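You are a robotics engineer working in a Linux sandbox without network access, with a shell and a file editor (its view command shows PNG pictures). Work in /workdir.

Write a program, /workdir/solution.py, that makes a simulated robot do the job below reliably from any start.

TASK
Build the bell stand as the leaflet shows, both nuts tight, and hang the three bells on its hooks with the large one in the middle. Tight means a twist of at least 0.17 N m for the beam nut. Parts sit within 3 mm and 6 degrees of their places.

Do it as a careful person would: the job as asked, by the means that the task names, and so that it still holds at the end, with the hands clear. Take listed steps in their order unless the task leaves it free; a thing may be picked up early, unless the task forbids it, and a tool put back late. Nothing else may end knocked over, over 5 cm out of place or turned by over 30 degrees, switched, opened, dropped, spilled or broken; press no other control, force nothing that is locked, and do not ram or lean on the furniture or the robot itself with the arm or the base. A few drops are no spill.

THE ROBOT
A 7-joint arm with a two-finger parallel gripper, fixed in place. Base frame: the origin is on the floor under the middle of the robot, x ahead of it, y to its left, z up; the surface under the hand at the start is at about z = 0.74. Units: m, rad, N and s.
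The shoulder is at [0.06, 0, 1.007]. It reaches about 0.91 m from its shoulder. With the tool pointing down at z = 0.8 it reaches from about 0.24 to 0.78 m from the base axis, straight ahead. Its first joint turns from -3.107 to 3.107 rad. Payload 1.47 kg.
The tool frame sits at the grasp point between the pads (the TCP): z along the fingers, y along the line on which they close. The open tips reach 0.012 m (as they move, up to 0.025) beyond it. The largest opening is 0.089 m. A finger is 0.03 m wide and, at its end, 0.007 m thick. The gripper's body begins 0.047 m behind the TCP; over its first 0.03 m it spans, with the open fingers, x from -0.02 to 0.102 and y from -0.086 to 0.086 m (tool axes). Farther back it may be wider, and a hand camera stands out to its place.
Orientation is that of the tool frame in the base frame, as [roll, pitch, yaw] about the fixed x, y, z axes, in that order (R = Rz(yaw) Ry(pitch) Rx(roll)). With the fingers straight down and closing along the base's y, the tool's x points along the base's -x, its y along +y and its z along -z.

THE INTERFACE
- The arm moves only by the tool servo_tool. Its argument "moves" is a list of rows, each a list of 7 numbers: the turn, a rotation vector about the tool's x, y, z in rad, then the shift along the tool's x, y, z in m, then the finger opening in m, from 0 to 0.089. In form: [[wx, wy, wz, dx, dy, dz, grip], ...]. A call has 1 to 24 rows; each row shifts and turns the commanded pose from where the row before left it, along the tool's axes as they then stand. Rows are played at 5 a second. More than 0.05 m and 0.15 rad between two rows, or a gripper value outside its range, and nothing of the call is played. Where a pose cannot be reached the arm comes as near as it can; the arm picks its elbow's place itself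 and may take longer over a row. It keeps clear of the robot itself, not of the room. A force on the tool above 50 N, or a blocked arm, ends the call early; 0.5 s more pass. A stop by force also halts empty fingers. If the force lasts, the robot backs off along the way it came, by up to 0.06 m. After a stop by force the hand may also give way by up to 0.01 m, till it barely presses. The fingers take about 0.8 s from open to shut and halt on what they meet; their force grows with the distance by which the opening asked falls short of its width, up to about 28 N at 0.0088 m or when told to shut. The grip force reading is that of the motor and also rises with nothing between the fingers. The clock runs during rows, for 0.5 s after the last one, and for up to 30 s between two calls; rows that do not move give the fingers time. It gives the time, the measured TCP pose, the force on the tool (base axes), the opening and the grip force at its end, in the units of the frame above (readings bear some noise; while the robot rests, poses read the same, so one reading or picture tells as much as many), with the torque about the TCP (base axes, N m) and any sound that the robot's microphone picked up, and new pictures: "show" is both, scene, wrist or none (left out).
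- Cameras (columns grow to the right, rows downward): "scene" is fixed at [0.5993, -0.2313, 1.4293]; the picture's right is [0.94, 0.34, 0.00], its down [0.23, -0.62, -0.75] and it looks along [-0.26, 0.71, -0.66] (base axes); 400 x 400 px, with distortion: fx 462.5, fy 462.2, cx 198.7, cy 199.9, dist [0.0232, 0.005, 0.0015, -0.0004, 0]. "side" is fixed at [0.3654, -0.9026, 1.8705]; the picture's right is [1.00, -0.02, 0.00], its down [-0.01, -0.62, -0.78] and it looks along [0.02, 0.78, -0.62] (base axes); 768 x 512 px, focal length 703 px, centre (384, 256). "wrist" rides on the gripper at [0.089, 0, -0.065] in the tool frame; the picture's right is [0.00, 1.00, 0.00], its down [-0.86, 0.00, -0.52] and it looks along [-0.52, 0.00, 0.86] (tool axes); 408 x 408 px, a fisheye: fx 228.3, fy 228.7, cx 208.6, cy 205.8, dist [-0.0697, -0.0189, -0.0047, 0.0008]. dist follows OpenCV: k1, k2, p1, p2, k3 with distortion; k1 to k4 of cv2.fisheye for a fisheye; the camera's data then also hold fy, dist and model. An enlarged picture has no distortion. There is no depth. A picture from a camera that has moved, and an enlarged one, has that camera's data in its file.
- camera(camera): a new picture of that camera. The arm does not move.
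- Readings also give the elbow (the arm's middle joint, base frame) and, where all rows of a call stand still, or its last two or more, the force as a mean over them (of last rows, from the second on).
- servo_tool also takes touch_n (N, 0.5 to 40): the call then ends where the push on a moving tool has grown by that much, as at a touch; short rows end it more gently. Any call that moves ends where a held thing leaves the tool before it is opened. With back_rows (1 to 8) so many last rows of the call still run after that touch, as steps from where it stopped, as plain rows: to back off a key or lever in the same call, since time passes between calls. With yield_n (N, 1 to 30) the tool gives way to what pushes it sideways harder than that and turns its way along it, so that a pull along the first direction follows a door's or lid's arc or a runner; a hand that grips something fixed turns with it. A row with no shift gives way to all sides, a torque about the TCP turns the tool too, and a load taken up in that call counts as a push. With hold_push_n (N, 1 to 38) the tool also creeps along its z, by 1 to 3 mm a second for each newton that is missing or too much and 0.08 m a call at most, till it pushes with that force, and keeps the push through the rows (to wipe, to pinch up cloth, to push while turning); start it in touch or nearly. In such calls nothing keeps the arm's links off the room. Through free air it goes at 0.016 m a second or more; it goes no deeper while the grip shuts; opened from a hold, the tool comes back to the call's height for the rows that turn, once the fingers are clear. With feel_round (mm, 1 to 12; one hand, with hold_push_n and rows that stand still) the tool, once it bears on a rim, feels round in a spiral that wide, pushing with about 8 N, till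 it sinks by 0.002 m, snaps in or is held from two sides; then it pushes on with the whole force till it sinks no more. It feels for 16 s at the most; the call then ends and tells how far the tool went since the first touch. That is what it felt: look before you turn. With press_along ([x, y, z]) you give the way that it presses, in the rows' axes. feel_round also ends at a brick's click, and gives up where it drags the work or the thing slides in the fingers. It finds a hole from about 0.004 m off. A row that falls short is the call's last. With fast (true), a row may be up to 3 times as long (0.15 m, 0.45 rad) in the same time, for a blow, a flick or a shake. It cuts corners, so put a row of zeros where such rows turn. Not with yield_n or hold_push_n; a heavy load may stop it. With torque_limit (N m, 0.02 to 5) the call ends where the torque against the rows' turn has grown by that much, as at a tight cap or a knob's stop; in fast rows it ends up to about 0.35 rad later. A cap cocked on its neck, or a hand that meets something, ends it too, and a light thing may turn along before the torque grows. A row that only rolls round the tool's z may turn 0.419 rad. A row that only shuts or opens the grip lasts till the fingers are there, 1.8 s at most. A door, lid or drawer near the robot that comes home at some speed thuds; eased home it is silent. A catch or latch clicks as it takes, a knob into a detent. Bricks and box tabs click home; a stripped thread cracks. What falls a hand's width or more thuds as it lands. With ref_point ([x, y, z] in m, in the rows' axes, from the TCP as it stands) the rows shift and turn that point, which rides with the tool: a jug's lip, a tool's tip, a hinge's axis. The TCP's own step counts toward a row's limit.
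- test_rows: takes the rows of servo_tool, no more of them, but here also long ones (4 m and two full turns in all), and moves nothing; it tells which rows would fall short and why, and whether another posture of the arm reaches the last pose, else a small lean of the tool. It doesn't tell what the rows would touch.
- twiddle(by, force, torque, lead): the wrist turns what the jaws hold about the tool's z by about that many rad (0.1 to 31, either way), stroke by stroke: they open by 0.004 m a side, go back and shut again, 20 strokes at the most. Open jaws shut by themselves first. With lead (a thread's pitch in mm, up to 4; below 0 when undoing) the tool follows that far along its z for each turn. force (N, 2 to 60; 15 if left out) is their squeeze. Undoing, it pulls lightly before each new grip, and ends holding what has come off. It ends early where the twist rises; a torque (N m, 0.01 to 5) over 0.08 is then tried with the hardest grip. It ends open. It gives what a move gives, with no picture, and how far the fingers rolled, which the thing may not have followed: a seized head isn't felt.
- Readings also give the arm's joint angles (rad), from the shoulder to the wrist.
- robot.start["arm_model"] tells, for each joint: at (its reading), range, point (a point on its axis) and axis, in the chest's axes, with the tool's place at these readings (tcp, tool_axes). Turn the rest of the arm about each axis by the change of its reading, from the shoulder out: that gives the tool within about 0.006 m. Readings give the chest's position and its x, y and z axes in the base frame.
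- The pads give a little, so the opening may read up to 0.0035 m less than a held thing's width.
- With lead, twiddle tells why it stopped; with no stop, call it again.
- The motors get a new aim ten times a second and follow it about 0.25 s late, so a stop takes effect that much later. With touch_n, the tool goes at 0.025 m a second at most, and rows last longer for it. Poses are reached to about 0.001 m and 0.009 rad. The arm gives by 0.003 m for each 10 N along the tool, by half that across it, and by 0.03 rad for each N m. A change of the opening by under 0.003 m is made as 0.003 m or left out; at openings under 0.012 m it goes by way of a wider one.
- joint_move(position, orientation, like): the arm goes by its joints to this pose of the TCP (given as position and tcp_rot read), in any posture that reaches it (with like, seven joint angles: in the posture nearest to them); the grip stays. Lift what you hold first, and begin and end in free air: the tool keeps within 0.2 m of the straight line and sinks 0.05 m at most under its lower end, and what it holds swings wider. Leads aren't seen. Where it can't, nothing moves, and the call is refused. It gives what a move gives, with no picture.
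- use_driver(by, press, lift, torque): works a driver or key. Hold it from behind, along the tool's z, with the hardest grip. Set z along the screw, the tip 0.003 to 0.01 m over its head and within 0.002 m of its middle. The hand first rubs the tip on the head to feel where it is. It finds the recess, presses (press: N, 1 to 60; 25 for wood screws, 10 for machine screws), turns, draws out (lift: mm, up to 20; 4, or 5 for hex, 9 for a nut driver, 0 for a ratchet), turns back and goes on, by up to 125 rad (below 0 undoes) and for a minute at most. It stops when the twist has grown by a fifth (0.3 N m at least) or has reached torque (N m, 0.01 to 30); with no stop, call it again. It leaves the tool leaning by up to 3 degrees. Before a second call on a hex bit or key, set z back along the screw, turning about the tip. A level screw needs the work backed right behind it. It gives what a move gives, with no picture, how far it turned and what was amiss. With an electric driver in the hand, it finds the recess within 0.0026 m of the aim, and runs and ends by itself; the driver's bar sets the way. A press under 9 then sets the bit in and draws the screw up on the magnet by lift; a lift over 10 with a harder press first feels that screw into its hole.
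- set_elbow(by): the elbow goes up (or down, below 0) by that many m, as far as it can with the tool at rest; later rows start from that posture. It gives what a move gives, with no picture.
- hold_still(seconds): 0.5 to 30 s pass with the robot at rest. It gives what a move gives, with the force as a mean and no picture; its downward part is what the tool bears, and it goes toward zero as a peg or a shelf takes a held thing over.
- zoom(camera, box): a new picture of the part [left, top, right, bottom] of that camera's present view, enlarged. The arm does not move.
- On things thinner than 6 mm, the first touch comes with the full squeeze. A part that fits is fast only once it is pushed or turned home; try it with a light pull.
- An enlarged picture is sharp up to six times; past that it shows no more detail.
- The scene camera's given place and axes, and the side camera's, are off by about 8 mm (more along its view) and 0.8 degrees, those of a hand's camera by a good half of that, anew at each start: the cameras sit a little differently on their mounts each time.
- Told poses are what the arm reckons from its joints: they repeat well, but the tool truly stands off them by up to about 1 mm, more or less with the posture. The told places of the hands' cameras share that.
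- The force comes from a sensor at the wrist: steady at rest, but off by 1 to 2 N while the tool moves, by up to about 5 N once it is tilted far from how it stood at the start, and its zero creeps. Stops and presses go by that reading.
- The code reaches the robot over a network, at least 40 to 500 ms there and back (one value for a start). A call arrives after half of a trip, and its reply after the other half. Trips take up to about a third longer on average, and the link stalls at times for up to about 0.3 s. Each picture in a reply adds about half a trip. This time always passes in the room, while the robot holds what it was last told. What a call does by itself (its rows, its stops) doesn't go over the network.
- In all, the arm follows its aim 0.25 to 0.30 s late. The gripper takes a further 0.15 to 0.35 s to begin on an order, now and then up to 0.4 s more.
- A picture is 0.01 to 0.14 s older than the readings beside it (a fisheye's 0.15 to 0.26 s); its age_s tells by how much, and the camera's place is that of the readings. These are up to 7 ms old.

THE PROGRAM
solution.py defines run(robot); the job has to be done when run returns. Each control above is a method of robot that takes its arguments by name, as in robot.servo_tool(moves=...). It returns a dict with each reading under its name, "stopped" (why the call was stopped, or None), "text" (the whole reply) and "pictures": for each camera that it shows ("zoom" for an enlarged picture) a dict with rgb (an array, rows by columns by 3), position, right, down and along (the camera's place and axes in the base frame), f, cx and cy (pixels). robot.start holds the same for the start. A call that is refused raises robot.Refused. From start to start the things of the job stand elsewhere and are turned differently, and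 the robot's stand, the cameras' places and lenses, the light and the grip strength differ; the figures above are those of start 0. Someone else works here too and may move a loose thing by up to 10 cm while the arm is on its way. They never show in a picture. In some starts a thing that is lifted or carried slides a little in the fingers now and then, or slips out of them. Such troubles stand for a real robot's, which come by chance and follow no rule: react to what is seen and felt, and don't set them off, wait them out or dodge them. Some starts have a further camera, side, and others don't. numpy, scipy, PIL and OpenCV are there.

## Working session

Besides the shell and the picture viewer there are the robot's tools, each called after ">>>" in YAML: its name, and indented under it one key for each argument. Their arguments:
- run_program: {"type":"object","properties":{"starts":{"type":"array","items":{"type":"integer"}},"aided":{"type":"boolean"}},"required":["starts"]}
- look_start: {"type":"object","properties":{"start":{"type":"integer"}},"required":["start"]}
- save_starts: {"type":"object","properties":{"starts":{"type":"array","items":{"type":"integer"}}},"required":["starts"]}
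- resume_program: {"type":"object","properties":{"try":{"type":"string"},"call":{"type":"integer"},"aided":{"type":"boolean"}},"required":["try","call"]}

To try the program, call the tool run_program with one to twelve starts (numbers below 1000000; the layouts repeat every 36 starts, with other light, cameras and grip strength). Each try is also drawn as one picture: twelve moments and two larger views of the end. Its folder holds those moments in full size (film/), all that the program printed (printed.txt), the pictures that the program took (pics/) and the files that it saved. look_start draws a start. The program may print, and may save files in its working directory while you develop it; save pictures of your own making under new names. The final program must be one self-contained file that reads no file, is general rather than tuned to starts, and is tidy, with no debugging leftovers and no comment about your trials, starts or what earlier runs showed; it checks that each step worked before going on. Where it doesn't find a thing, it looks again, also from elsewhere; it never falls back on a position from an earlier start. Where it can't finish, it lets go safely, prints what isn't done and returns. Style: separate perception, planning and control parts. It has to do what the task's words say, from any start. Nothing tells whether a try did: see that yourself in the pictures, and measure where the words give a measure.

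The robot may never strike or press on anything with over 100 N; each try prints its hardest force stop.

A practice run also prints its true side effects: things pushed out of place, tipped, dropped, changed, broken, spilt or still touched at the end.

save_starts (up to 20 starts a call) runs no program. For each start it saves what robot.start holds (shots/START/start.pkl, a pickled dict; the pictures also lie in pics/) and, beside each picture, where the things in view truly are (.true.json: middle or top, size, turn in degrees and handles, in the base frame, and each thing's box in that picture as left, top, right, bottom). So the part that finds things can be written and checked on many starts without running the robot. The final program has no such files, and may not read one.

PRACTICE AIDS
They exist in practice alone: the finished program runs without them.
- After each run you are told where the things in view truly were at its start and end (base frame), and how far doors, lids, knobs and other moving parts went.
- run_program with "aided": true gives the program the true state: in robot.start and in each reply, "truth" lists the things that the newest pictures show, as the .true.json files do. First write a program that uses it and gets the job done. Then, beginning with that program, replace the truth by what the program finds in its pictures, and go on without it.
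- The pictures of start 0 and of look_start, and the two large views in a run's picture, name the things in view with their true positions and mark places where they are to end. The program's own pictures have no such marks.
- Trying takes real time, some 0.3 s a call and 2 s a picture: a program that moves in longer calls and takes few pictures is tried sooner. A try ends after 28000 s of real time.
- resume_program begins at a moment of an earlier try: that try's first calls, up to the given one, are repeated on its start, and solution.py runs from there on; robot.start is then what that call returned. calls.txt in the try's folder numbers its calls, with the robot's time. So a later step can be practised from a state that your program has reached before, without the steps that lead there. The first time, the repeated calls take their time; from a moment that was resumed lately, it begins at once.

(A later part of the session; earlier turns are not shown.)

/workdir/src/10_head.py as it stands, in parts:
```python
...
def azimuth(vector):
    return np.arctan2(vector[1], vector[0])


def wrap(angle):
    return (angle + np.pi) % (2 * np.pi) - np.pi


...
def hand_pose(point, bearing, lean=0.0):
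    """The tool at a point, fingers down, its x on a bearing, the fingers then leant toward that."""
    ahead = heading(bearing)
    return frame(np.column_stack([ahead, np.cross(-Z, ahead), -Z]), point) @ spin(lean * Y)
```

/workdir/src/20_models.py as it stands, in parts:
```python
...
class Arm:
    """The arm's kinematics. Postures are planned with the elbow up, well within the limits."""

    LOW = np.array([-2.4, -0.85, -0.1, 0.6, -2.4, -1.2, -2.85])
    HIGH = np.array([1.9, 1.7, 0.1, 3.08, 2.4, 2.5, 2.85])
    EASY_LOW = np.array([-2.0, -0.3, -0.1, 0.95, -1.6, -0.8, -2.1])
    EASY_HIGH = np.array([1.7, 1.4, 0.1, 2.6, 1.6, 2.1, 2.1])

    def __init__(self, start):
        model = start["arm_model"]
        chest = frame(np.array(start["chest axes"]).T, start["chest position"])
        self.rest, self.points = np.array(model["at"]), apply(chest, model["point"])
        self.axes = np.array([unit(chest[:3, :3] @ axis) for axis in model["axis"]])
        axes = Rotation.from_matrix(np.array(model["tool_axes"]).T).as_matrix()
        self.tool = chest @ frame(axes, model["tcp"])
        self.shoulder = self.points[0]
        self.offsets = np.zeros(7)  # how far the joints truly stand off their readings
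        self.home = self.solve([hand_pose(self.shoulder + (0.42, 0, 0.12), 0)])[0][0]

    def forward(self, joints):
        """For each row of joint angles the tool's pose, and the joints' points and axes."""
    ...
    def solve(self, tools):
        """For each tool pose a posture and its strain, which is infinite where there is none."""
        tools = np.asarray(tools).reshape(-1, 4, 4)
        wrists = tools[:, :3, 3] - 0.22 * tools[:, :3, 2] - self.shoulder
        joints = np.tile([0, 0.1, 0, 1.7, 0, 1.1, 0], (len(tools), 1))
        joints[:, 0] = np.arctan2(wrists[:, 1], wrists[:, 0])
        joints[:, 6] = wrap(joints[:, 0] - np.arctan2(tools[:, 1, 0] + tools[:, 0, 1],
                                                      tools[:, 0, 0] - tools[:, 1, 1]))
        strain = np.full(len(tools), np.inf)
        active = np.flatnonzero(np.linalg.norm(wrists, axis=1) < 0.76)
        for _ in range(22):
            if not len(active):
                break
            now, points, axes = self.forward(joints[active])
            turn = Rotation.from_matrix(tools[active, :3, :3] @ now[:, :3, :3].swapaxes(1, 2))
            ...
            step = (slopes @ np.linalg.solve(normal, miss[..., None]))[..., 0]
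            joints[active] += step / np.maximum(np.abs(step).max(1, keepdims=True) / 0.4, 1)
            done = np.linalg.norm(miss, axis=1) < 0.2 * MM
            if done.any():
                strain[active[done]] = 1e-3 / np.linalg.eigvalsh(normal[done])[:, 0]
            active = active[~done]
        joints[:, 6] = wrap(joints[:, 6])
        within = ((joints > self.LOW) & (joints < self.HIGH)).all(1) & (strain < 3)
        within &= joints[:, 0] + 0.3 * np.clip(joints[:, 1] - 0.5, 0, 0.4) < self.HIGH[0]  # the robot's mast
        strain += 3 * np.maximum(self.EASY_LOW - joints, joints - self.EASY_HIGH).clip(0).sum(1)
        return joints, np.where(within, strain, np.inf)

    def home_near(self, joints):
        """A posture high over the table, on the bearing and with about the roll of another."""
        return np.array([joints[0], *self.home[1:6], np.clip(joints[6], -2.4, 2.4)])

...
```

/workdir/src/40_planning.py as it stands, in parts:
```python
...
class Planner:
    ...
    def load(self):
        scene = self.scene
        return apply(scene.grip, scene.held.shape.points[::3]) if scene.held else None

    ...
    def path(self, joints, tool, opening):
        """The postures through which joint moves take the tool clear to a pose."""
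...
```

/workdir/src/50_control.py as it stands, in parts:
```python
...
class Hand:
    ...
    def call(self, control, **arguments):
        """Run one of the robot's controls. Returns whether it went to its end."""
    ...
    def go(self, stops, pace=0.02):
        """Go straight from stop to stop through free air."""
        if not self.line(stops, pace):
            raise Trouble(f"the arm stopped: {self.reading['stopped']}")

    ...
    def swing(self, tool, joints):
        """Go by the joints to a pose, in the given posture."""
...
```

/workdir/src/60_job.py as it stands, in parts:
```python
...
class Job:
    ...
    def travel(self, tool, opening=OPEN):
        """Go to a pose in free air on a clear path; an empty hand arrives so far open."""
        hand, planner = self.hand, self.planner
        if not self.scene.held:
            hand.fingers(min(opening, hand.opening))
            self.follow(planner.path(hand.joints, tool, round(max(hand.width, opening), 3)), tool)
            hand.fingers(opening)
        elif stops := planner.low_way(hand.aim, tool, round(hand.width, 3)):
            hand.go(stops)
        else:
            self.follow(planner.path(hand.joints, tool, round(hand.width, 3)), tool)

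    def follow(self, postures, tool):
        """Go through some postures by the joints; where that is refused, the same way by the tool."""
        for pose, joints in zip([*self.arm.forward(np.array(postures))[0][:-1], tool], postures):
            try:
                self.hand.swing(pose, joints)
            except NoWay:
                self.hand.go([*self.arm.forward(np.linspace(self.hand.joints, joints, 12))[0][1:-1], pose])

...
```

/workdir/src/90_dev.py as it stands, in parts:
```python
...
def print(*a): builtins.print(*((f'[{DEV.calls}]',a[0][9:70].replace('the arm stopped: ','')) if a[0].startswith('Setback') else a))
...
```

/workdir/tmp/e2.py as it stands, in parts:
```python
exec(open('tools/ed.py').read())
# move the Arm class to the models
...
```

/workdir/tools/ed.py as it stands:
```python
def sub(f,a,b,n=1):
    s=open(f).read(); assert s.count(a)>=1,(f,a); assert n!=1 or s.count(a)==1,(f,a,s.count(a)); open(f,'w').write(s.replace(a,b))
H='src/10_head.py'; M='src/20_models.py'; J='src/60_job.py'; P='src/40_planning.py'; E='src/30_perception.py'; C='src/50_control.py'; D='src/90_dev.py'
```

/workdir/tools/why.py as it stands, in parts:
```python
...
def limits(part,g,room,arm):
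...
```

```bash
cd /workdir && grep -h "servo_tool" runs/02[5-7]_*/log.txt | grep " q \[" | awk -F' q ' '{print $2}' | cut -d']' -f1 | tr -d '[' | awk -F, '{print $1, $2, $3}' | sort -k1 -n | awk '{a[int($1*5+100)]++; if($3<m[int($1*5+100)])m[int($1*5+100)]=$3; if($3>M[int($1*5+100)])M[int($1*5+100)]=$3} END{for(k in a) print (k-100)/5, a[k], m[k], M[k]}' | sort -n
```

```text
-1.8 2  1.02
-1 1  0.36
-0.8 5  0.42
-0.6 35  1.01
-0.4 38  1.01
-0.2 85  0.99
0 76  0.72
0.2 150 -0.37 1.09
0.4 142 -0.38 0.99
0.6 166 -0.74 0.83
0.8 106 -0.45 0.7
1 52 -0.7 0.5
1.2 108 -0.8 0.43
1.4 160 -1.29 0.37
1.6 91 -1.1 
1.8 70 -1.23 
2 15 -1.18 
2.2 5 -1.31 
2.8 1 -1.93 
```

```bash
cd /workdir && cat exp/drops.py; cat tools/build.py; ls exp; grep -l set_elbow runs/*/calls.txt | head
```

```text
# practice: open the fingers on purpose somewhere on the high part of a carry, to exercise the recovery
DROP_P=0.6; DROP_KINDS=('pillar','beam','nut','small bell','large bell'); SKIP_TIGHT=True; DROP_MAX=1; DROP_SEED=0
def EXPERIMENT(job):
    rng=np.random.default_rng(int(abs(job.hand.pose[:3,3]).sum()*1e4)+DROP_SEED); sc=job.scene; hand=job.hand; done={}
    if SKIP_TIGHT:
        @patch(Job,'tighten')
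        def _(g,self,nut): nut.tight=True
    @patch(Job,'travel')
    def _(g,self,tool,*a):
        p=sc.held
        if p and self.move.seat and p.kind in DROP_KINDS and done.get(p.kind,0)<DROP_MAX and rng.random()<DROP_P and (w:=self.planner.low_way(hand.aim,tool,round(hand.width,3))):
            w=list(straight_way([hand.aim]+w,0.02,0.12))[1:]+[tool]; hs=[Part(p.kind,x@sc.grip).points[:,2].min()-sc.table for x in w]
            high=[k for k,h in enumerate(hs) if h>.05]
            if not high: return g(self,tool,*a)
            k=max(rng.choice(high)-2,1); done[p.kind]=done.get(p.kind,0)+1
            hand.go(w[:k]); hand.opening=min(hand.width+.025,OPEN); hand.line(w[k:k+3]); hand.call('hold_still',seconds=3.0); hand.fingers(0.0)
            if not hand.empty: return g(self,tool,*a)
            raise Trouble(f"DROP {p.kind} {(apply(inverse(sc.first('base').pose),Part(p.kind,hand.pose@sc.grip).centre)*1e3).round().astype(int).tolist()}")
        return g(self,tool,*a)
    Job.run(job)
import glob,sys,os
# build.py [dev] [resume=RUN:CALL] [stop=KIND] [exp=FILE]
a=dict((x.split('=')+[1])[:2] for x in sys.argv[1:])
s='\n\n'.join(open(f).read() for f in sorted(glob.glob('/workdir/src/[1-8]*.py')))
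if a:
    r=a.get('resume'); s+=f"\nRESUME={(r.split(':')[0],int(r.split(':')[1])) if r else None}\nSTOP={a.get('stop')!r}\nEXPERIMENT=None\n"+open('/workdir/src/90_dev.py').read()
    if 'exp' in a: s+=open(a['exp']).read()
compile(s,'solution.py','exec'); open('/workdir/solution.py','w').write(s); print(len(s.split('\n')),'lines')
drops.py
```

```bash
cd /workdir && cat > exp/elbow.py <<'EOF'
def EXPERIMENT(job):
    hand,arm=job.hand,job.arm
    def show(tag): builtins.print(tag,hand.reading['position'],np.round(hand.reading['tcp_rot'],3).tolist(),np.round(hand.joints,2).tolist(),hand.reading['elbow'],hand.reading['clock'])
    def elbow(by):
        try:
            hand.call('set_elbow',by=by); show(f'elbow {by}'); builtins.print([l for l in hand.reading['text'].split('\n') if 'elbow' in l or 'stop' in l])
        except Trouble as t: builtins.print(t)
    a=hand_pose([0.25,0.42,1.05],1.0)
    hand.swing(a,arm.solve([a])[0][0]); show('start')
    for b in (hand_pose([0.25,0.42,1.05],1.4,0.2),hand_pose([0.25,0.45,1.05],2.6,0.6),hand_pose([0.25,0.45,1.05],-0.3,0.6)):
        hand.go([b]); show('rows'); builtins.print('plan',arm.solve([b])[0][0].round(2).tolist())
        elbow(0.2)
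        hand.go([b]); show('again')
    elbow(0.2); elbow(0.01)
EOF
python3 tools/build.py dev exp=exp/elbow.py
```

```text
2723 lines
```

>>> run_program:
  starts: [0]
  aided: true

```text
start 0: the program ran to its end; ended at 25 s after 13 calls; force stops 0; side effects: none; picture: runs/028_start0/film.png
truly, at the start (base frame, m): bell stand base middle [0.398, 0.352, 0.813], turned -105.0 degrees; hook beam middle [0.194, 0.705, 0.762], turned 8.0 degrees; brass pillar middle [0.264, 0.543, 0.792], turned 26.0 degrees; brass pillar middle [0.346, 0.488, 0.792], turned 158.0 degrees; small bell middle [0.522, 0.185, 0.77], turned 5.0 degrees; large bell middle [0.611, 0.21, 0.775], turned 66.0 degrees; small bell middle [0.633, 0.291, 0.77], turned -118.0 degrees; beam nut middle [0.268, 0.428, 0.752], turned 4.0 degrees; beam nut middle [0.111, 0.555, 0.752], turned -142.0 degrees; bell stand leaflet middle [0.528, 0.567, 0.873], turned -46.0 degrees
truly, at the end (base frame, m): bell stand base middle [0.398, 0.352, 0.813], turned -105.0 degrees; hook beam middle [0.194, 0.705, 0.762], turned 8.0 degrees; brass pillar middle [0.264, 0.543, 0.792], turned 26.0 degrees; brass pillar middle [0.346, 0.488, 0.792], turned 158.0 degrees; small bell middle [0.522, 0.185, 0.77], turned 5.0 degrees; large bell middle [0.611, 0.21, 0.775], turned 66.0 degrees; small bell middle [0.633, 0.291, 0.77], turned -118.0 degrees; beam nut middle [0.268, 0.428, 0.752], turned 4.0 degrees; beam nut middle [0.111, 0.555, 0.752], turned -142.0 degrees; bell stand leaflet middle [0.528, 0.567, 0.873], turned -46.0 degrees
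start [0.2504, 0.4198, 1.0499] [3.14, -0.002, 0.997] [1.01, -0.07, 0.13, 1.88, 0.01, 1.33, 0.14] [0.072, 0.0311, 1.3029] 3.5
rows [0.2496, 0.42, 1.0499] [3.138, -0.201, 1.398] [1.12, -0.22, 0.0, 2.09, 0.06, 1.08, -0.3] [0.0551, -0.0098, 1.3039] 5.1
plan [1.12, -0.21, 0.0, 2.09, 0.06, 1.08, -0.3]
elbow 0.2 [0.2496, 0.4201, 1.0501] [3.138, -0.201, 1.396] [1.12, -0.22, 0.0, 2.09, 0.06, 1.08, -0.29] [0.0551, -0.0098, 1.3039] 6.4
['elbow: [0.0551, -0.0098, 1.3039]']
again [0.2496, 0.4201, 1.0501] [3.138, -0.201, 1.396] [1.12, -0.22, 0.0, 2.09, 0.06, 1.08, -0.29] [0.0551, -0.0098, 1.3039] 7.5
rows [0.2499, 0.4494, 1.0502] [3.138, -0.6, 2.607] [1.14, 0.04, -0.24, 1.84, 0.61, 1.39, -1.87] [0.0981, 0.0511, 1.298] 10.5
plan [0.9, 0.04, 0.0, 1.84, 0.61, 1.38, -1.85]
elbow 0.2 [0.2498, 0.4494, 1.0502] [3.138, -0.598, 2.606] [1.14, 0.04, -0.24, 1.84, 0.61, 1.39, -1.86] [0.0981, 0.0511, 1.298] 11.7
['elbow: [0.0981, 0.0511, 1.298]']
again [0.2498, 0.4494, 1.0502] [3.138, -0.598, 2.606] [1.14, 0.04, -0.24, 1.84, 0.61, 1.39, -1.86] [0.0981, 0.0511, 1.298] 12.8
rows [0.2502, 0.4504, 1.0509] [-3.14, -0.599, -0.302] [0.23, 0.22, 1.33, 1.79, -0.78, 1.54, 2.0] [0.122, 0.0671, 1.2901] 19.8
plan [1.44, 0.06, 0.0, 1.82, -0.6, 1.41, 1.88]
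elbow 0.2 [0.2502, 0.4502, 1.0507] [3.142, -0.599, -0.3] [0.48, 0.12, 1.02, 1.8, -0.68, 1.47, 1.94] [0.093, 0.068, 1.295] 21.4
['elbow: [0.093, 0.068, 1.295]']
again [0.2501, 0.4503, 1.0506] [3.142, -0.599, -0.3] [0.48, 0.12, 1.02, 1.8, -0.68, 1.47, 1.94] [0.093, 0.068, 1.295] 22.5
elbow 0.2 [0.2501, 0.4503, 1.0506] [3.142, -0.599, -0.3] [0.48, 0.12, 1.02, 1.8, -0.68, 1.47, 1.94] [0.093, 0.068, 1.295] 23.6
['elbow: [0.093, 0.068, 1.295]']
elbow 0.01 [0.2501, 0.4503, 1.0506] [3.142, -0.599, -0.3] [0.48, 0.12, 1.02, 1.8, -0.68, 1.47, 1.94] [0.093, 0.068, 1.295] 24.8
['elbow: [0.093, 0.068, 1.295]']
```

```bash
cd /workdir && cp -r src tmp/src_ctx9 && cat tools/kin2.py && cat > tmp/t9.py <<'EOF'
import pickle,glob,numpy as np
exec('\n\n'.join(open(f).read() for f in sorted(glob.glob('/workdir/src/[1-8]*.py'))))
st=pickle.load(open('runs/027_start50/dbg/start.pkl','rb'))
arm=Arm(st)
np.set_printoptions(suppress=True,precision=3,linewidth=200)
print(arm.shoulder)
tools=[hand_pose([x,y,0.8],b,l) for x,y,b,l in [(0.02,0.58,0,0.0),(0.02,0.58,0.5,0.6),(0.15,0.6,0.3,1.0),(0.1,0.45,0,0.5),(0.1,0.7,1.5,0.5),(0.3,0.5,0,1.0)]]
J,S=arm.solve(tools)
for t,j,s in zip(tools,J,S):
    w=t[:3,3]-0.22*t[:3,2]-arm.shoulder
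    P=arm.forward(j[None])[1][0]
    print(j,s,'az',round(azimuth(w),3),'elbow',P[3],'wrist',P[5])
EOF
python3 tmp/t9.py
```

```text
exec(open('/workdir/tools/kin.py').read().split("def dry(")[0])
def dry(st,sc,draw=None):
    arm=Arm(st); pl=Planner(sc,arm); q=arm.home.copy(); out=[]; T=time.time(); tot=np.zeros(2)
    for step in STEPS:
        while True:
            seats=[x for x in step if not sc.in_seat(x)]
            if not seats: break
            parts=[p for p in sc.loose() if p.kind in {x.kind for x in seats}]
            try:
                part,mv=pl.next_move(parts,seats,q) or 1/0; tool=part.pose@inverse(mv.grasp.grip)
                pl.path(q,tool@BACK_OFF,mv.grasp.opening); stops=pl.way_to_goal(part,mv); info=''
                if not mv.grasp.drag:
                    sc.held,sc.grip=part,mv.grasp.grip
                    w=pl.low_way(LIFT@tool,stops[0],round(mv.grasp.width,3))
                    if w is None: pl.path(arm.solve([LIFT@tool])[0][0],stops[0],round(mv.grasp.width,3)); info='NOLOW'
                    else:
                        ps=[Part(part.kind,x@sc.grip) for x in straight_way([LIFT@tool]+w,0.005,1)]; h=np.array([p.points[:,2].min()-sc.table for p in ps]); c=np.array([p.centre for p in ps]); ds=np.linalg.norm(np.diff(c,axis=0),axis=1)
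                        info=f'{ds.sum()*100:.0f}/{ds[h[1:]>.04].sum()*100:.0f}'; tot+=(ds.sum(),ds[h[1:]>.04].sum())
                    sc.held=None
            except Trouble as e:
                out.append(f'!!!FAIL {seats[0].kind} {e}'); return out,time.time()-T
            out.append(f"{part.kind[:2]}{'D' if mv.grasp.drag else ''}{'' if mv.seat else 'T'}:{info}")
            part.pose=mv.goal if mv.seat else pl.at_rest(mv.goal); part.seat=mv.seat; q=arm.solve([stops[-1]@BACK_OFF])[0][0]
            if len(out)>20: return out+['!!!LOOP'],0
    return out+[str(tot.round(2))],time.time()-T
for s in map(int,sys.argv[1:]):
    st,sc=layout(s); o,t=dry(st,sc); print(s,' '.join(o),round(t),flush=True)
[0.06  0.    1.007]
[ 1.64   0.572  0.     1.753 -0.     0.816  1.64 ] 0.08290332505637252 az 1.64 elbow [0.046 0.202 1.225] wrist [0.025 0.504 1.047]
[ 1.795  0.54   0.     1.895 -0.914  0.757  1.997] 0.37574983716066906 az 1.85 elbow [0.016 0.191 1.231] wrist [-0.046  0.465  1.021]
[ 1.701  0.691  0.     1.784 -1.309  1.033  2.352] 0.8300216382443035 az 1.729 elbow [0.031 0.225 1.199] wrist [-0.005  0.496  0.978]
[ 1.667  0.279  0.     2.25  -0.722  0.807  2.227] 0.44922498659912813 az 1.715 elbow [0.047 0.131 1.274] wrist [0.022 0.39  1.039]
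[ 1.513  0.731  0.     1.703 -0.03   0.207  0.04 ] 0.4409396750788994 az 1.516 elbow [0.074 0.234 1.19 ] wrist [0.09  0.515 0.98 ]
[ 1.43   0.57   0.     1.987 -1.336  1.029  2.45 ] 1.1142229479580381 az 1.461 elbow [0.088 0.2   1.225] wrist [0.124 0.452 0.983]
```

```bash
cd /workdir && export OPENBLAS_NUM_THREADS=1 && python3 - <<'EOF'
exec(open('tools/ed.py').read())
sub(M,'''    """The arm's kinematics. Postures are planned with the elbow up, well within the limits."""

    LOW = np.array([-2.4, -0.85, -0.1, 0.6, -2.4, -1.2, -2.85])
    HIGH = np.array([1.9, 1.7, 0.1, 3.08, 2.4, 2.5, 2.85])
    EASY_LOW = np.array([-2.0, -0.3, -0.1, 0.95, -1.6, -0.8, -2.1])
    EASY_HIGH = np.array([1.7, 1.4, 0.1, 2.6, 1.6, 2.1, 2.1])
''','''    """The arm's kinematics.

    Postures are planned well within the limits, with the elbow up; on the far left it swings
    away from the robot's mast.
    """

    LOW = np.array([-2.4, -0.85, -0.1, 0.6, -2.4, -1.2, -2.85])
    HIGH = np.array([1.7, 1.7, 0.6, 3.08, 2.4, 2.5, 2.85])
    EASY_LOW = np.array([-2.0, -0.3, -0.1, 0.95, -1.6, -0.8, -2.1])
    EASY_HIGH = np.array([1.7, 1.4, 0.4, 2.6, 1.6, 2.1, 2.1])
''')
sub(M,'''        joints[:, 6] = wrap(joints[:, 0] - np.arctan2(''','''        joints[:, 2] = np.maximum(joints[:, 0] - 1.35, 0)
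        joints[:, 6] = wrap(joints[:, 0] - np.arctan2(''')
sub(M,'''        within &= joints[:, 0] + 0.3 * np.clip(joints[:, 1] - 0.5, 0, 0.4) < self.HIGH[0]  # the robot's mast
''','')
sub(M,'''        return np.array([joints[0], *self.home[1:6], np.clip(joints[6], -2.4, 2.4)])''','''        return np.array([joints[0], self.home[1], joints[2], *self.home[3:6], np.clip(joints[6], -2.4, 2.4)])''')
sub(J,'''            hand.go(stops)
        else:
            self.follow(planner.path(hand.joints, tool, round(hand.width, 3)), tool)
''','''            for first in range(0, len(stops), 6):
                hand.go(stops[first:first + 6])
                self.mind_elbow()
        else:
            self.follow(planner.path(hand.joints, tool, round(hand.width, 3)), tool)

    def mind_elbow(self):
        """Swing the elbow back, with the tool at rest, if it has drifted toward the robot's mast."""
        hand = self.hand
        tool, (posture,), (strain,) = hand.aim, *self.arm.solve([hand.aim])
        if strain < np.inf and hand.joints[0] > max(posture[0] + 0.12, 1.3):
            steps = int(abs(hand.joints[2] - posture[2]) / 0.2) + 1
            with contextlib.suppress(NoWay):
                for joints in np.linspace(hand.joints, posture, steps + 1)[1:]:
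                    hand.swing(tool, joints)
''')
EOF
python3 tmp/t9.py; (python3 tools/kin2.py 0 1 2 3 4 5 6 7 8 9 10 11 12 > tmp/k1.txt &  python3 tools/kin2.py 13 14 15 16 17 18 19 20 21 22 23 24 25 > tmp/k2.txt; wait); cat tmp/k1.txt tmp/k2.txt
```

```text
[0.06  0.    1.007]
[ 1.389  0.593  0.29   1.749 -0.218  0.831  1.78 ] 0.08441960726756152 az 1.64 elbow [0.082 0.205 1.222] wrist [0.036 0.506 1.047]
[ 1.374  0.604  0.5    1.869 -1.171  0.947  2.112] 0.40523391994795116 az 1.85 elbow [0.075 0.205 1.222] wrist [-0.043  0.471  1.026]
[ 1.397  0.73   0.379  1.776 -1.488  1.217  2.381] 0.9065326714150298 az 1.729 elbow [0.081 0.232 1.193] wrist [-0.004  0.497  0.98 ]
[ 1.315  0.301  0.365  2.237 -0.832  0.875  2.299] 0.6590423501954787 az 1.715 elbow [0.076 0.134 1.272] wrist [0.026 0.393 1.041]
[ 1.348  0.743  0.166  1.689 -0.379  0.23   0.291] 0.39429248598769295 az 1.516 elbow [0.104 0.233 1.188] wrist [0.109 0.517 0.982]
[ 1.332  0.574  0.111  1.984 -1.377  1.077  2.46 ] 1.1400972825890738 az 1.461 elbow [0.102 0.199 1.225] wrist [0.124 0.452 0.983]
0 pi:38/18 pi:37/17 be:55/19 nuT:16/0 nu:42/24 nuT:3/0 nuT:5/0 nu:29/19 sm:24/5 la:24/4 sm:27/5 [2.99 1.11] 6
1 pi:41/17 pi:72/19 be:47/31 nuT:17/0 nu:50/37 nuT:35/0 nu:36/34 sm:46/38 la:58/31 sm:37/14 [4.38 2.22] 8
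2 pi:31/17 pi:62/17 be:53/20 nuT:13/0 nu:28/19 nuT:2/0 nuT:5/0 nu:47/35 la:29/17 sm:13/8 sm:8/5 [2.89 1.39] 8
3 pi:31/18 pi:37/17 be:43/18 nuT:17/0 nu:54/22 nuT:17/0 nu:32/20 la:22/4 sm:53/5 sm:47/5 [3.53 1.09] 6
4 pi:45/18 pi:35/17 be:50/29 nuT:20/0 nu:53/35 nuT:9/1 nuT:5/0 nu:24/19 sm:12/10 la:33/18 sm:13/8 [2.97 1.56] 7
5 pi:46/17 pi:27/17 be:58/22 nuT:15/0 nu:49/25 nuT:27/0 nuT:3/0 nu:35/19 sm:29/13 la:30/18 sm:22/8 [3.4  1.38] 7
6 pi:42/17 pi:30/17 be:51/24 nuT:NOLOW nu:44/30 nuT:11/0 nu:27/19 sm:36/24 la:29/17 sm:13/7 [2.83 1.54] 7
7 pi:38/16 pi:29/18 be:40/19 nuT:5/0 nu:43/41 nuT:32/21 nuT:3/0 nu:24/22 sm:46/5 la:53/4 sm:41/14 [3.53 1.61] 10
8 pi:31/18 pi:84/18 be:53/24 nuT:4/0 nu:32/19 nuT:12/0 nu:32/24 la:30/7 sm:26/24 sm:25/10 [3.29 1.43] 7
9 pi:34/18 pi:57/18 be:68/17 nuT:15/0 nu:42/20 nuT:6/0 nu:42/30 sm:28/5 la:17/4 sm:27/5 [3.36 1.17] 6
10 pi:35/17 pi:38/17 be:49/17 nuT:5/0 nu:33/24 nuT:18/0 nuT:11/0 nu:56/26 sm:67/40 sm:48/41 la:78/46 [4.36 2.29] 7
11 pi:33/17 pi:47/18 beDT: be:42/17 nuT:3/0 nuT:NOLOW nu:36/28 nuDT: nuT:15/0 nu:34/23 la:57/42 sm:53/14 sm:60/37 [3.81 1.97] 9
12 pi:41/17 pi:57/17 be:54/19 nuT:6/0 nu:40/25 nuDT: nuT:2/0 nu:38/22 sm:84/47 la:81/49 sm:48/42 [4.52 2.39] 8
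13 pi:31/17 pi:30/18 beDT: be:48/22 nuT:28/0 nuT:28/13 nu:30/25 nuT:9/0 nuT:17/0 nu:29/19 la:39/24 sm:8/6 sm:32/7 [3.3 1.5] 11
14 pi:71/18 pi:27/17 be:51/20 nuT:14/0 nu:57/43 nuT:17/0 nu:31/21 la:18/16 sm:16/5 sm:30/10 [3.31 1.5 ] 7
15 pi:36/17 pi:54/17 be:55/30 nuT:9/0 nu:36/21 nuT:6/0 nuT:5/0 nu:39/26 sm:13/5 la:49/43 sm:38/31 [3.38 1.89] 7
16 pi:43/18 pi:41/18 be:41/24 nuT:16/0 nu:70/35 nuT:48/22 nuT:NOLOW nu:27/19 sm:43/27 la:43/18 sm:15/5 [3.87 1.84] 8
17 pi:24/18 pi:36/17 be:48/23 nuT:22/0 nu:60/24 nuT:5/0 nu:36/23 sm:26/11 la:23/7 sm:40/7 [3.19 1.3 ] 7
18 pi:47/17 pi:22/18 be:60/32 nuT:6/0 nu:43/38 nuT:16/0 nu:26/19 sm:24/22 la:32/8 sm:20/5 [2.95 1.58] 8
19 pi:52/24 pi:50/18 be:49/29 nuT:9/0 nu:58/30 nuT:14/0 nu:35/20 sm:13/9 la:15/12 sm:25/9 [3.18 1.5 ] 7
20 pi:42/18 pi:51/19 be:44/26 nuT:6/0 nuT:3/0 nu:45/25 nuT:30/0 nuT:3/0 nu:33/20 sm:41/20 la:39/17 sm:19/11 [3.54 1.56] 12
21 pi:35/18 pi:35/17 be:45/22 nuT:19/0 nu:76/37 nuT:7/0 nuT:23/19 nu:27/25 sm:52/26 la:24/8 sm:29/12 [3.72 1.84] 11
22 pi:37/18 pi:49/17 be:43/17 nuT:13/0 nu:38/23 nuT:71/57 nu:26/20 sm:62/43 sm:60/43 la:64/48 [4.63 2.85] 8
23 pi:27/18 pi:55/17 be:71/46 nuT:13/0 nu:38/20 nuT:12/0 nu:91/44 sm:33/5 la:24/4 sm:27/9 [3.89 1.63] 6
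24 pi:41/17 pi:30/18 beDT: be:52/22 nuT:9/0 nu:56/25 nuT:28/0 nuT:NOLOW nu:24/19 sm:53/5 sm:24/14 la:54/17 [3.72 1.36] 8
25 pi:26/17 pi:27/17 beDT: be:35/22 nuT:2/0 nuT:25/14 nu:25/20 nuT:24/0 nuT:12/0 nu:68/48 sm:38/26 la:56/18 sm:43/15 [3.81 1.96] 11
```

```bash
cd /workdir && export OPENBLAS_NUM_THREADS=1 && python3 - <<'EOF'
exec(open('tools/ed.py').read())
sub(J,'''        hand = self.hand
        tool, (posture,), (strain,) = hand.aim, *self.arm.solve([hand.aim])
        if strain < np.inf and hand.joints[0] > max(posture[0] + 0.12, 1.3):
            steps = int(abs(hand.joints[2] - posture[2]) / 0.2) + 1
            with contextlib.suppress(NoWay):
                for joints in np.linspace(hand.joints, posture, steps + 1)[1:]:
                    hand.swing(tool, joints)
''','''        hand, tool = self.hand, self.hand.aim
        postures, strains = self.arm.solve([tool])
        if hand.joints[0] > 1.55 and strains[0] < np.inf:
            steps = int(abs(hand.joints[2] - postures[0, 2]) / 0.2) + 1
            with contextlib.suppress(NoWay):
                for joints in np.linspace(hand.joints, postures[0], steps + 1)[1:]:
                    hand.swing(tool, joints)
''')
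EOF
python3 tools/build.py dev
```

```text
2725 lines
```

>>> run_program:
  starts: [50,38,14,58,59,60]
  aided: true

```text
start 50: the program ran to its end; ended at 1095 s after 435 calls; force stops 0; side effects: none; picture: runs/029_start50/film.png
truly, at the start (base frame, m): bell stand base middle [0.376, 0.456, 0.813], turned -44.0 degrees; hook beam middle [0.2, 0.649, 0.762], turned -45.0 degrees; brass pillar middle [0.295, 0.634, 0.792], turned -52.0 degrees; brass pillar middle [-0.016, 0.629, 0.792], turned 21.0 degrees; small bell middle [0.319, 0.342, 0.77], turned 117.0 degrees; large bell middle [0.383, 0.287, 0.775], turned 164.0 degrees; small bell middle [0.473, 0.313, 0.77], turned 72.0 degrees; beam nut middle [0.176, 0.507, 0.752], turned -55.0 degrees; beam nut middle [0.025, 0.58, 0.752], turned -132.0 degrees; bell stand leaflet middle [0.554, 0.498, 0.873], turned -45.0 degrees
truly, at the end (base frame, m): bell stand base middle [0.376, 0.456, 0.813], turned -44.0 degrees; hook beam middle [0.364, 0.445, 0.89], turned -44.0 degrees; brass pillar middle [0.307, 0.522, 0.816], turned -36.0 degrees; brass pillar middle [0.444, 0.391, 0.816], turned 22.0 degrees; small bell middle [0.318, 0.476, 0.847], turned 136.0 degrees; large bell middle [0.357, 0.437, 0.842], turned 137.0 degrees; small bell middle [0.397, 0.399, 0.847], turned -44.0 degrees; beam nut middle [0.444, 0.391, 0.894], turned 113.0 degrees; beam nut middle [0.307, 0.522, 0.894], turned -41.0 degrees; bell stand leaflet middle [0.554, 0.498, 0.873], turned -45.0 degrees
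[178] ex nut 0.98 [179, 101, 12] 92
The stand is built and the bells hang.

start 38: the program ran to its end; ended at 974 s after 441 calls; force stops 0; side effects: none; picture: runs/029_start38/film.png
truly, at the start (base frame, m): bell stand base middle [0.318, 0.467, 0.813], turned -28.0 degrees; hook beam middle [0.132, 0.769, 0.762], turned 63.0 degrees; brass pillar middle [0.082, 0.521, 0.792], turned -12.0 degrees; brass pillar middle [0.004, 0.588, 0.792], turned 53.0 degrees; small bell middle [0.218, 0.386, 0.77], turned 135.0 degrees; large bell middle [0.482, 0.308, 0.775], turned 67.0 degrees; small bell middle [0.3, 0.33, 0.77], turned 32.0 degrees; beam nut middle [0.141, 0.447, 0.752], turned -167.0 degrees; beam nut middle [0.134, 0.634, 0.752], turned -42.0 degrees
truly, at the end (base frame, m): bell stand base middle [0.318, 0.467, 0.813], turned -28.0 degrees; hook beam middle [0.311, 0.453, 0.89], turned -28.0 degrees; brass pillar middle [0.234, 0.511, 0.816], turned -114.0 degrees; brass pillar middle [0.402, 0.422, 0.816], turned -170.0 degrees; small bell middle [0.257, 0.47, 0.847], turned 152.0 degrees; large bell middle [0.306, 0.443, 0.842], turned 152.0 degrees; small bell middle [0.355, 0.418, 0.847], turned -28.0 degrees; beam nut middle [0.234, 0.511, 0.894], turned -84.0 degrees; beam nut middle [0.403, 0.423, 0.894], turned -22.0 degrees; bell stand leaflet middle [0.505, 0.547, 0.873], turned -44.0 degrees
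[165] no place was found for the nut.
[166] no place was found for the nut.
[167] no place was found for the nut.
[168] no place was found for the nut.
[169] no place was found for the nut.
[259] ex nut 0.98 [241, -62, 12] 93
[267] the fingers missed the nut.
The stand is built and the bells hang.

start 14: the program ran to its end; ended at 1024 s after 432 calls; force stops 0; side effects: none; picture: runs/029_start14/film.png
truly, at the start (base frame, m): bell stand base middle [0.376, 0.456, 0.813], turned -44.0 degrees; hook beam middle [0.2, 0.649, 0.762], turned -45.0 degrees; brass pillar middle [0.295, 0.634, 0.792], turned -52.0 degrees; brass pillar middle [-0.016, 0.629, 0.792], turned 21.0 degrees; small bell middle [0.319, 0.342, 0.77], turned 117.0 degrees; large bell middle [0.383, 0.287, 0.775], turned 164.0 degrees; small bell middle [0.473, 0.313, 0.77], turned 72.0 degrees; beam nut middle [0.176, 0.507, 0.752], turned -55.0 degrees; beam nut middle [0.025, 0.58, 0.752], turned -132.0 degrees; bell stand leaflet middle [0.554, 0.498, 0.873], turned -45.0 degrees
truly, at the end (base frame, m): bell stand base middle [0.376, 0.456, 0.813], turned -44.0 degrees; hook beam middle [0.365, 0.445, 0.89], turned -44.0 degrees; brass pillar middle [0.307, 0.522, 0.816], turned -54.0 degrees; brass pillar middle [0.444, 0.391, 0.816], turned -144.0 degrees; small bell middle [0.318, 0.476, 0.847], turned 136.0 degrees; large bell middle [0.358, 0.438, 0.842], turned 136.0 degrees; small bell middle [0.398, 0.4, 0.847], turned -44.0 degrees; beam nut middle [0.444, 0.391, 0.894], turned 134.0 degrees; beam nut middle [0.307, 0.522, 0.894], turned -114.0 degrees; bell stand leaflet middle [0.554, 0.498, 0.873], turned -45.0 degrees
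[232] stopped in row 6: the held thing left the to
[264] ex nut 0.98 [339, 150, 12] 93
The stand is built and the bells hang.

start 58: the program ran to its end; ended at 2047 s after 1054 calls; force stops 0; side effects: none; picture: runs/029_start58/film.png
truly, at the start (base frame, m): bell stand base middle [0.25, 0.458, 0.813], turned 44.0 degrees; hook beam middle [0.151, 0.751, 0.762], turned -86.0 degrees; brass pillar middle [0.089, 0.499, 0.792], turned 47.0 degrees; brass pillar middle [-0.027, 0.562, 0.792], turned 94.0 degrees; small bell middle [0.391, 0.366, 0.77], turned 50.0 degrees; large bell middle [0.401, 0.227, 0.775], turned 60.0 degrees; small bell middle [0.489, 0.31, 0.77], turned 115.0 degrees; beam nut middle [0.354, 0.276, 0.752], turned 154.0 degrees; beam nut middle [0.094, 0.611, 0.752], turned -9.0 degrees
truly, at the end (base frame, m): bell stand base middle [0.25, 0.458, 0.813], turned 44.0 degrees; hook beam middle [0.239, 0.468, 0.89], turned -135.0 degrees; brass pillar middle [0.182, 0.391, 0.816], turned -59.0 degrees; brass pillar middle [0.318, 0.524, 0.816], turned 79.0 degrees; small bell middle [0.192, 0.437, 0.847], turned -136.0 degrees; large bell middle [0.232, 0.475, 0.842], turned 45.0 degrees; small bell middle [0.271, 0.514, 0.847], turned 44.0 degrees; beam nut middle [0.183, 0.391, 0.894], turned 1.0 degrees; beam nut middle [0.318, 0.524, 0.894], turned -84.0 degrees; bell stand leaflet middle [0.528, 0.514, 0.873], turned -44.0 degrees
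[211] ex nut 0.94 [60, 157, 17] 177
[639] ex nut 0.93 [63, 150, 17] 179
The stand is built and the bells hang.

start 59: the program ran to its end; ended at 1258 s after 536 calls; force stops 0; side effects: none; picture: runs/029_start59/film.png
truly, at the start (base frame, m): bell stand base middle [0.289, 0.267, 0.813], turned -70.0 degrees; hook beam middle [0.234, 0.682, 0.762], turned 116.0 degrees; brass pillar middle [0.23, 0.484, 0.792], turned 0.0 degrees; brass pillar middle [0.129, 0.52, 0.792], turned -153.0 degrees; small bell middle [0.544, 0.095, 0.77], turned 24.0 degrees; large bell middle [0.467, 0.143, 0.775], turned -102.0 degrees; small bell middle [0.301, 0.441, 0.77], turned -71.0 degrees; beam nut middle [-0.012, 0.484, 0.752], turned -96.0 degrees; beam nut middle [0.061, 0.548, 0.752], turned -179.0 degrees; bell stand leaflet middle [0.519, 0.462, 0.873], turned -45.0 degrees
truly, at the end (base frame, m): bell stand base middle [0.289, 0.267, 0.813], turned -70.0 degrees; hook beam middle [0.304, 0.272, 0.89], turned 109.0 degrees; brass pillar middle [0.257, 0.356, 0.816], turned 20.0 degrees; brass pillar middle [0.321, 0.177, 0.816], turned -28.0 degrees; small bell middle [0.333, 0.224, 0.847], turned 110.0 degrees; large bell middle [0.314, 0.276, 0.842], turned -71.0 degrees; small bell middle [0.296, 0.328, 0.847], turned 109.0 degrees; beam nut middle [0.321, 0.177, 0.894], turned 54.0 degrees; beam nut middle [0.257, 0.356, 0.894], turned 153.0 degrees; bell stand leaflet middle [0.519, 0.462, 0.873], turned -45.0 degrees
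[237] stopped in row 6: the held thing left the to
[268] ex nut 0.97 [293, 174, 12] 91
[282] stopped in row 6: the held thing left the to
[314] ex nut 0.9 [287, 146, 17] 0
[469] stopped in row 8: the held thing left the to
[500] ex small bell 0.96 [72, -85, 30] 0
The stand is built and the bells hang.

start 60: the program ran to its end; ended at 1228 s after 505 calls; force stops 0; side effects: none; picture: runs/029_start60/film.png
truly, at the start (base frame, m): bell stand base middle [0.426, 0.302, 0.813], turned 92.0 degrees; hook beam middle [0.587, 0.597, 0.762], turned 162.0 degrees; brass pillar middle [0.522, 0.447, 0.792], turned 18.0 degrees; brass pillar middle [0.397, 0.561, 0.792], turned 78.0 degrees; small bell middle [0.43, -0.058, 0.77], turned 145.0 degrees; large bell middle [0.346, -0.168, 0.775], turned 173.0 degrees; small bell middle [0.448, 0.124, 0.77], turned -23.0 degrees; beam nut middle [0.316, 0.283, 0.752], turned -9.0 degrees; beam nut middle [0.308, 0.518, 0.752], turned -61.0 degrees; bell stand leaflet middle [0.637, 0.1, 0.873], turned -90.0 degrees
truly, at the end (base frame, m): bell stand base middle [0.425, 0.302, 0.813], turned 92.0 degrees; hook beam middle [0.409, 0.302, 0.89], turned -88.0 degrees; brass pillar middle [0.429, 0.207, 0.816], turned 141.0 degrees; brass pillar middle [0.422, 0.397, 0.816], turned 53.0 degrees; small bell middle [0.4, 0.247, 0.847], turned 91.0 degrees; large bell middle [0.399, 0.302, 0.842], turned 92.0 degrees; small bell middle [0.398, 0.357, 0.847], turned -88.0 degrees; beam nut middle [0.421, 0.397, 0.894], turned 96.0 degrees; beam nut middle [0.429, 0.207, 0.894], turned -162.0 degrees; bell stand leaflet middle [0.637, 0.1, 0.873], turned -90.0 degrees
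[269] the held thing left the tool; the commanded 
[302] ex nut 0.99 [207, 6, 12] 93
The stand is built and the bells hang.
```

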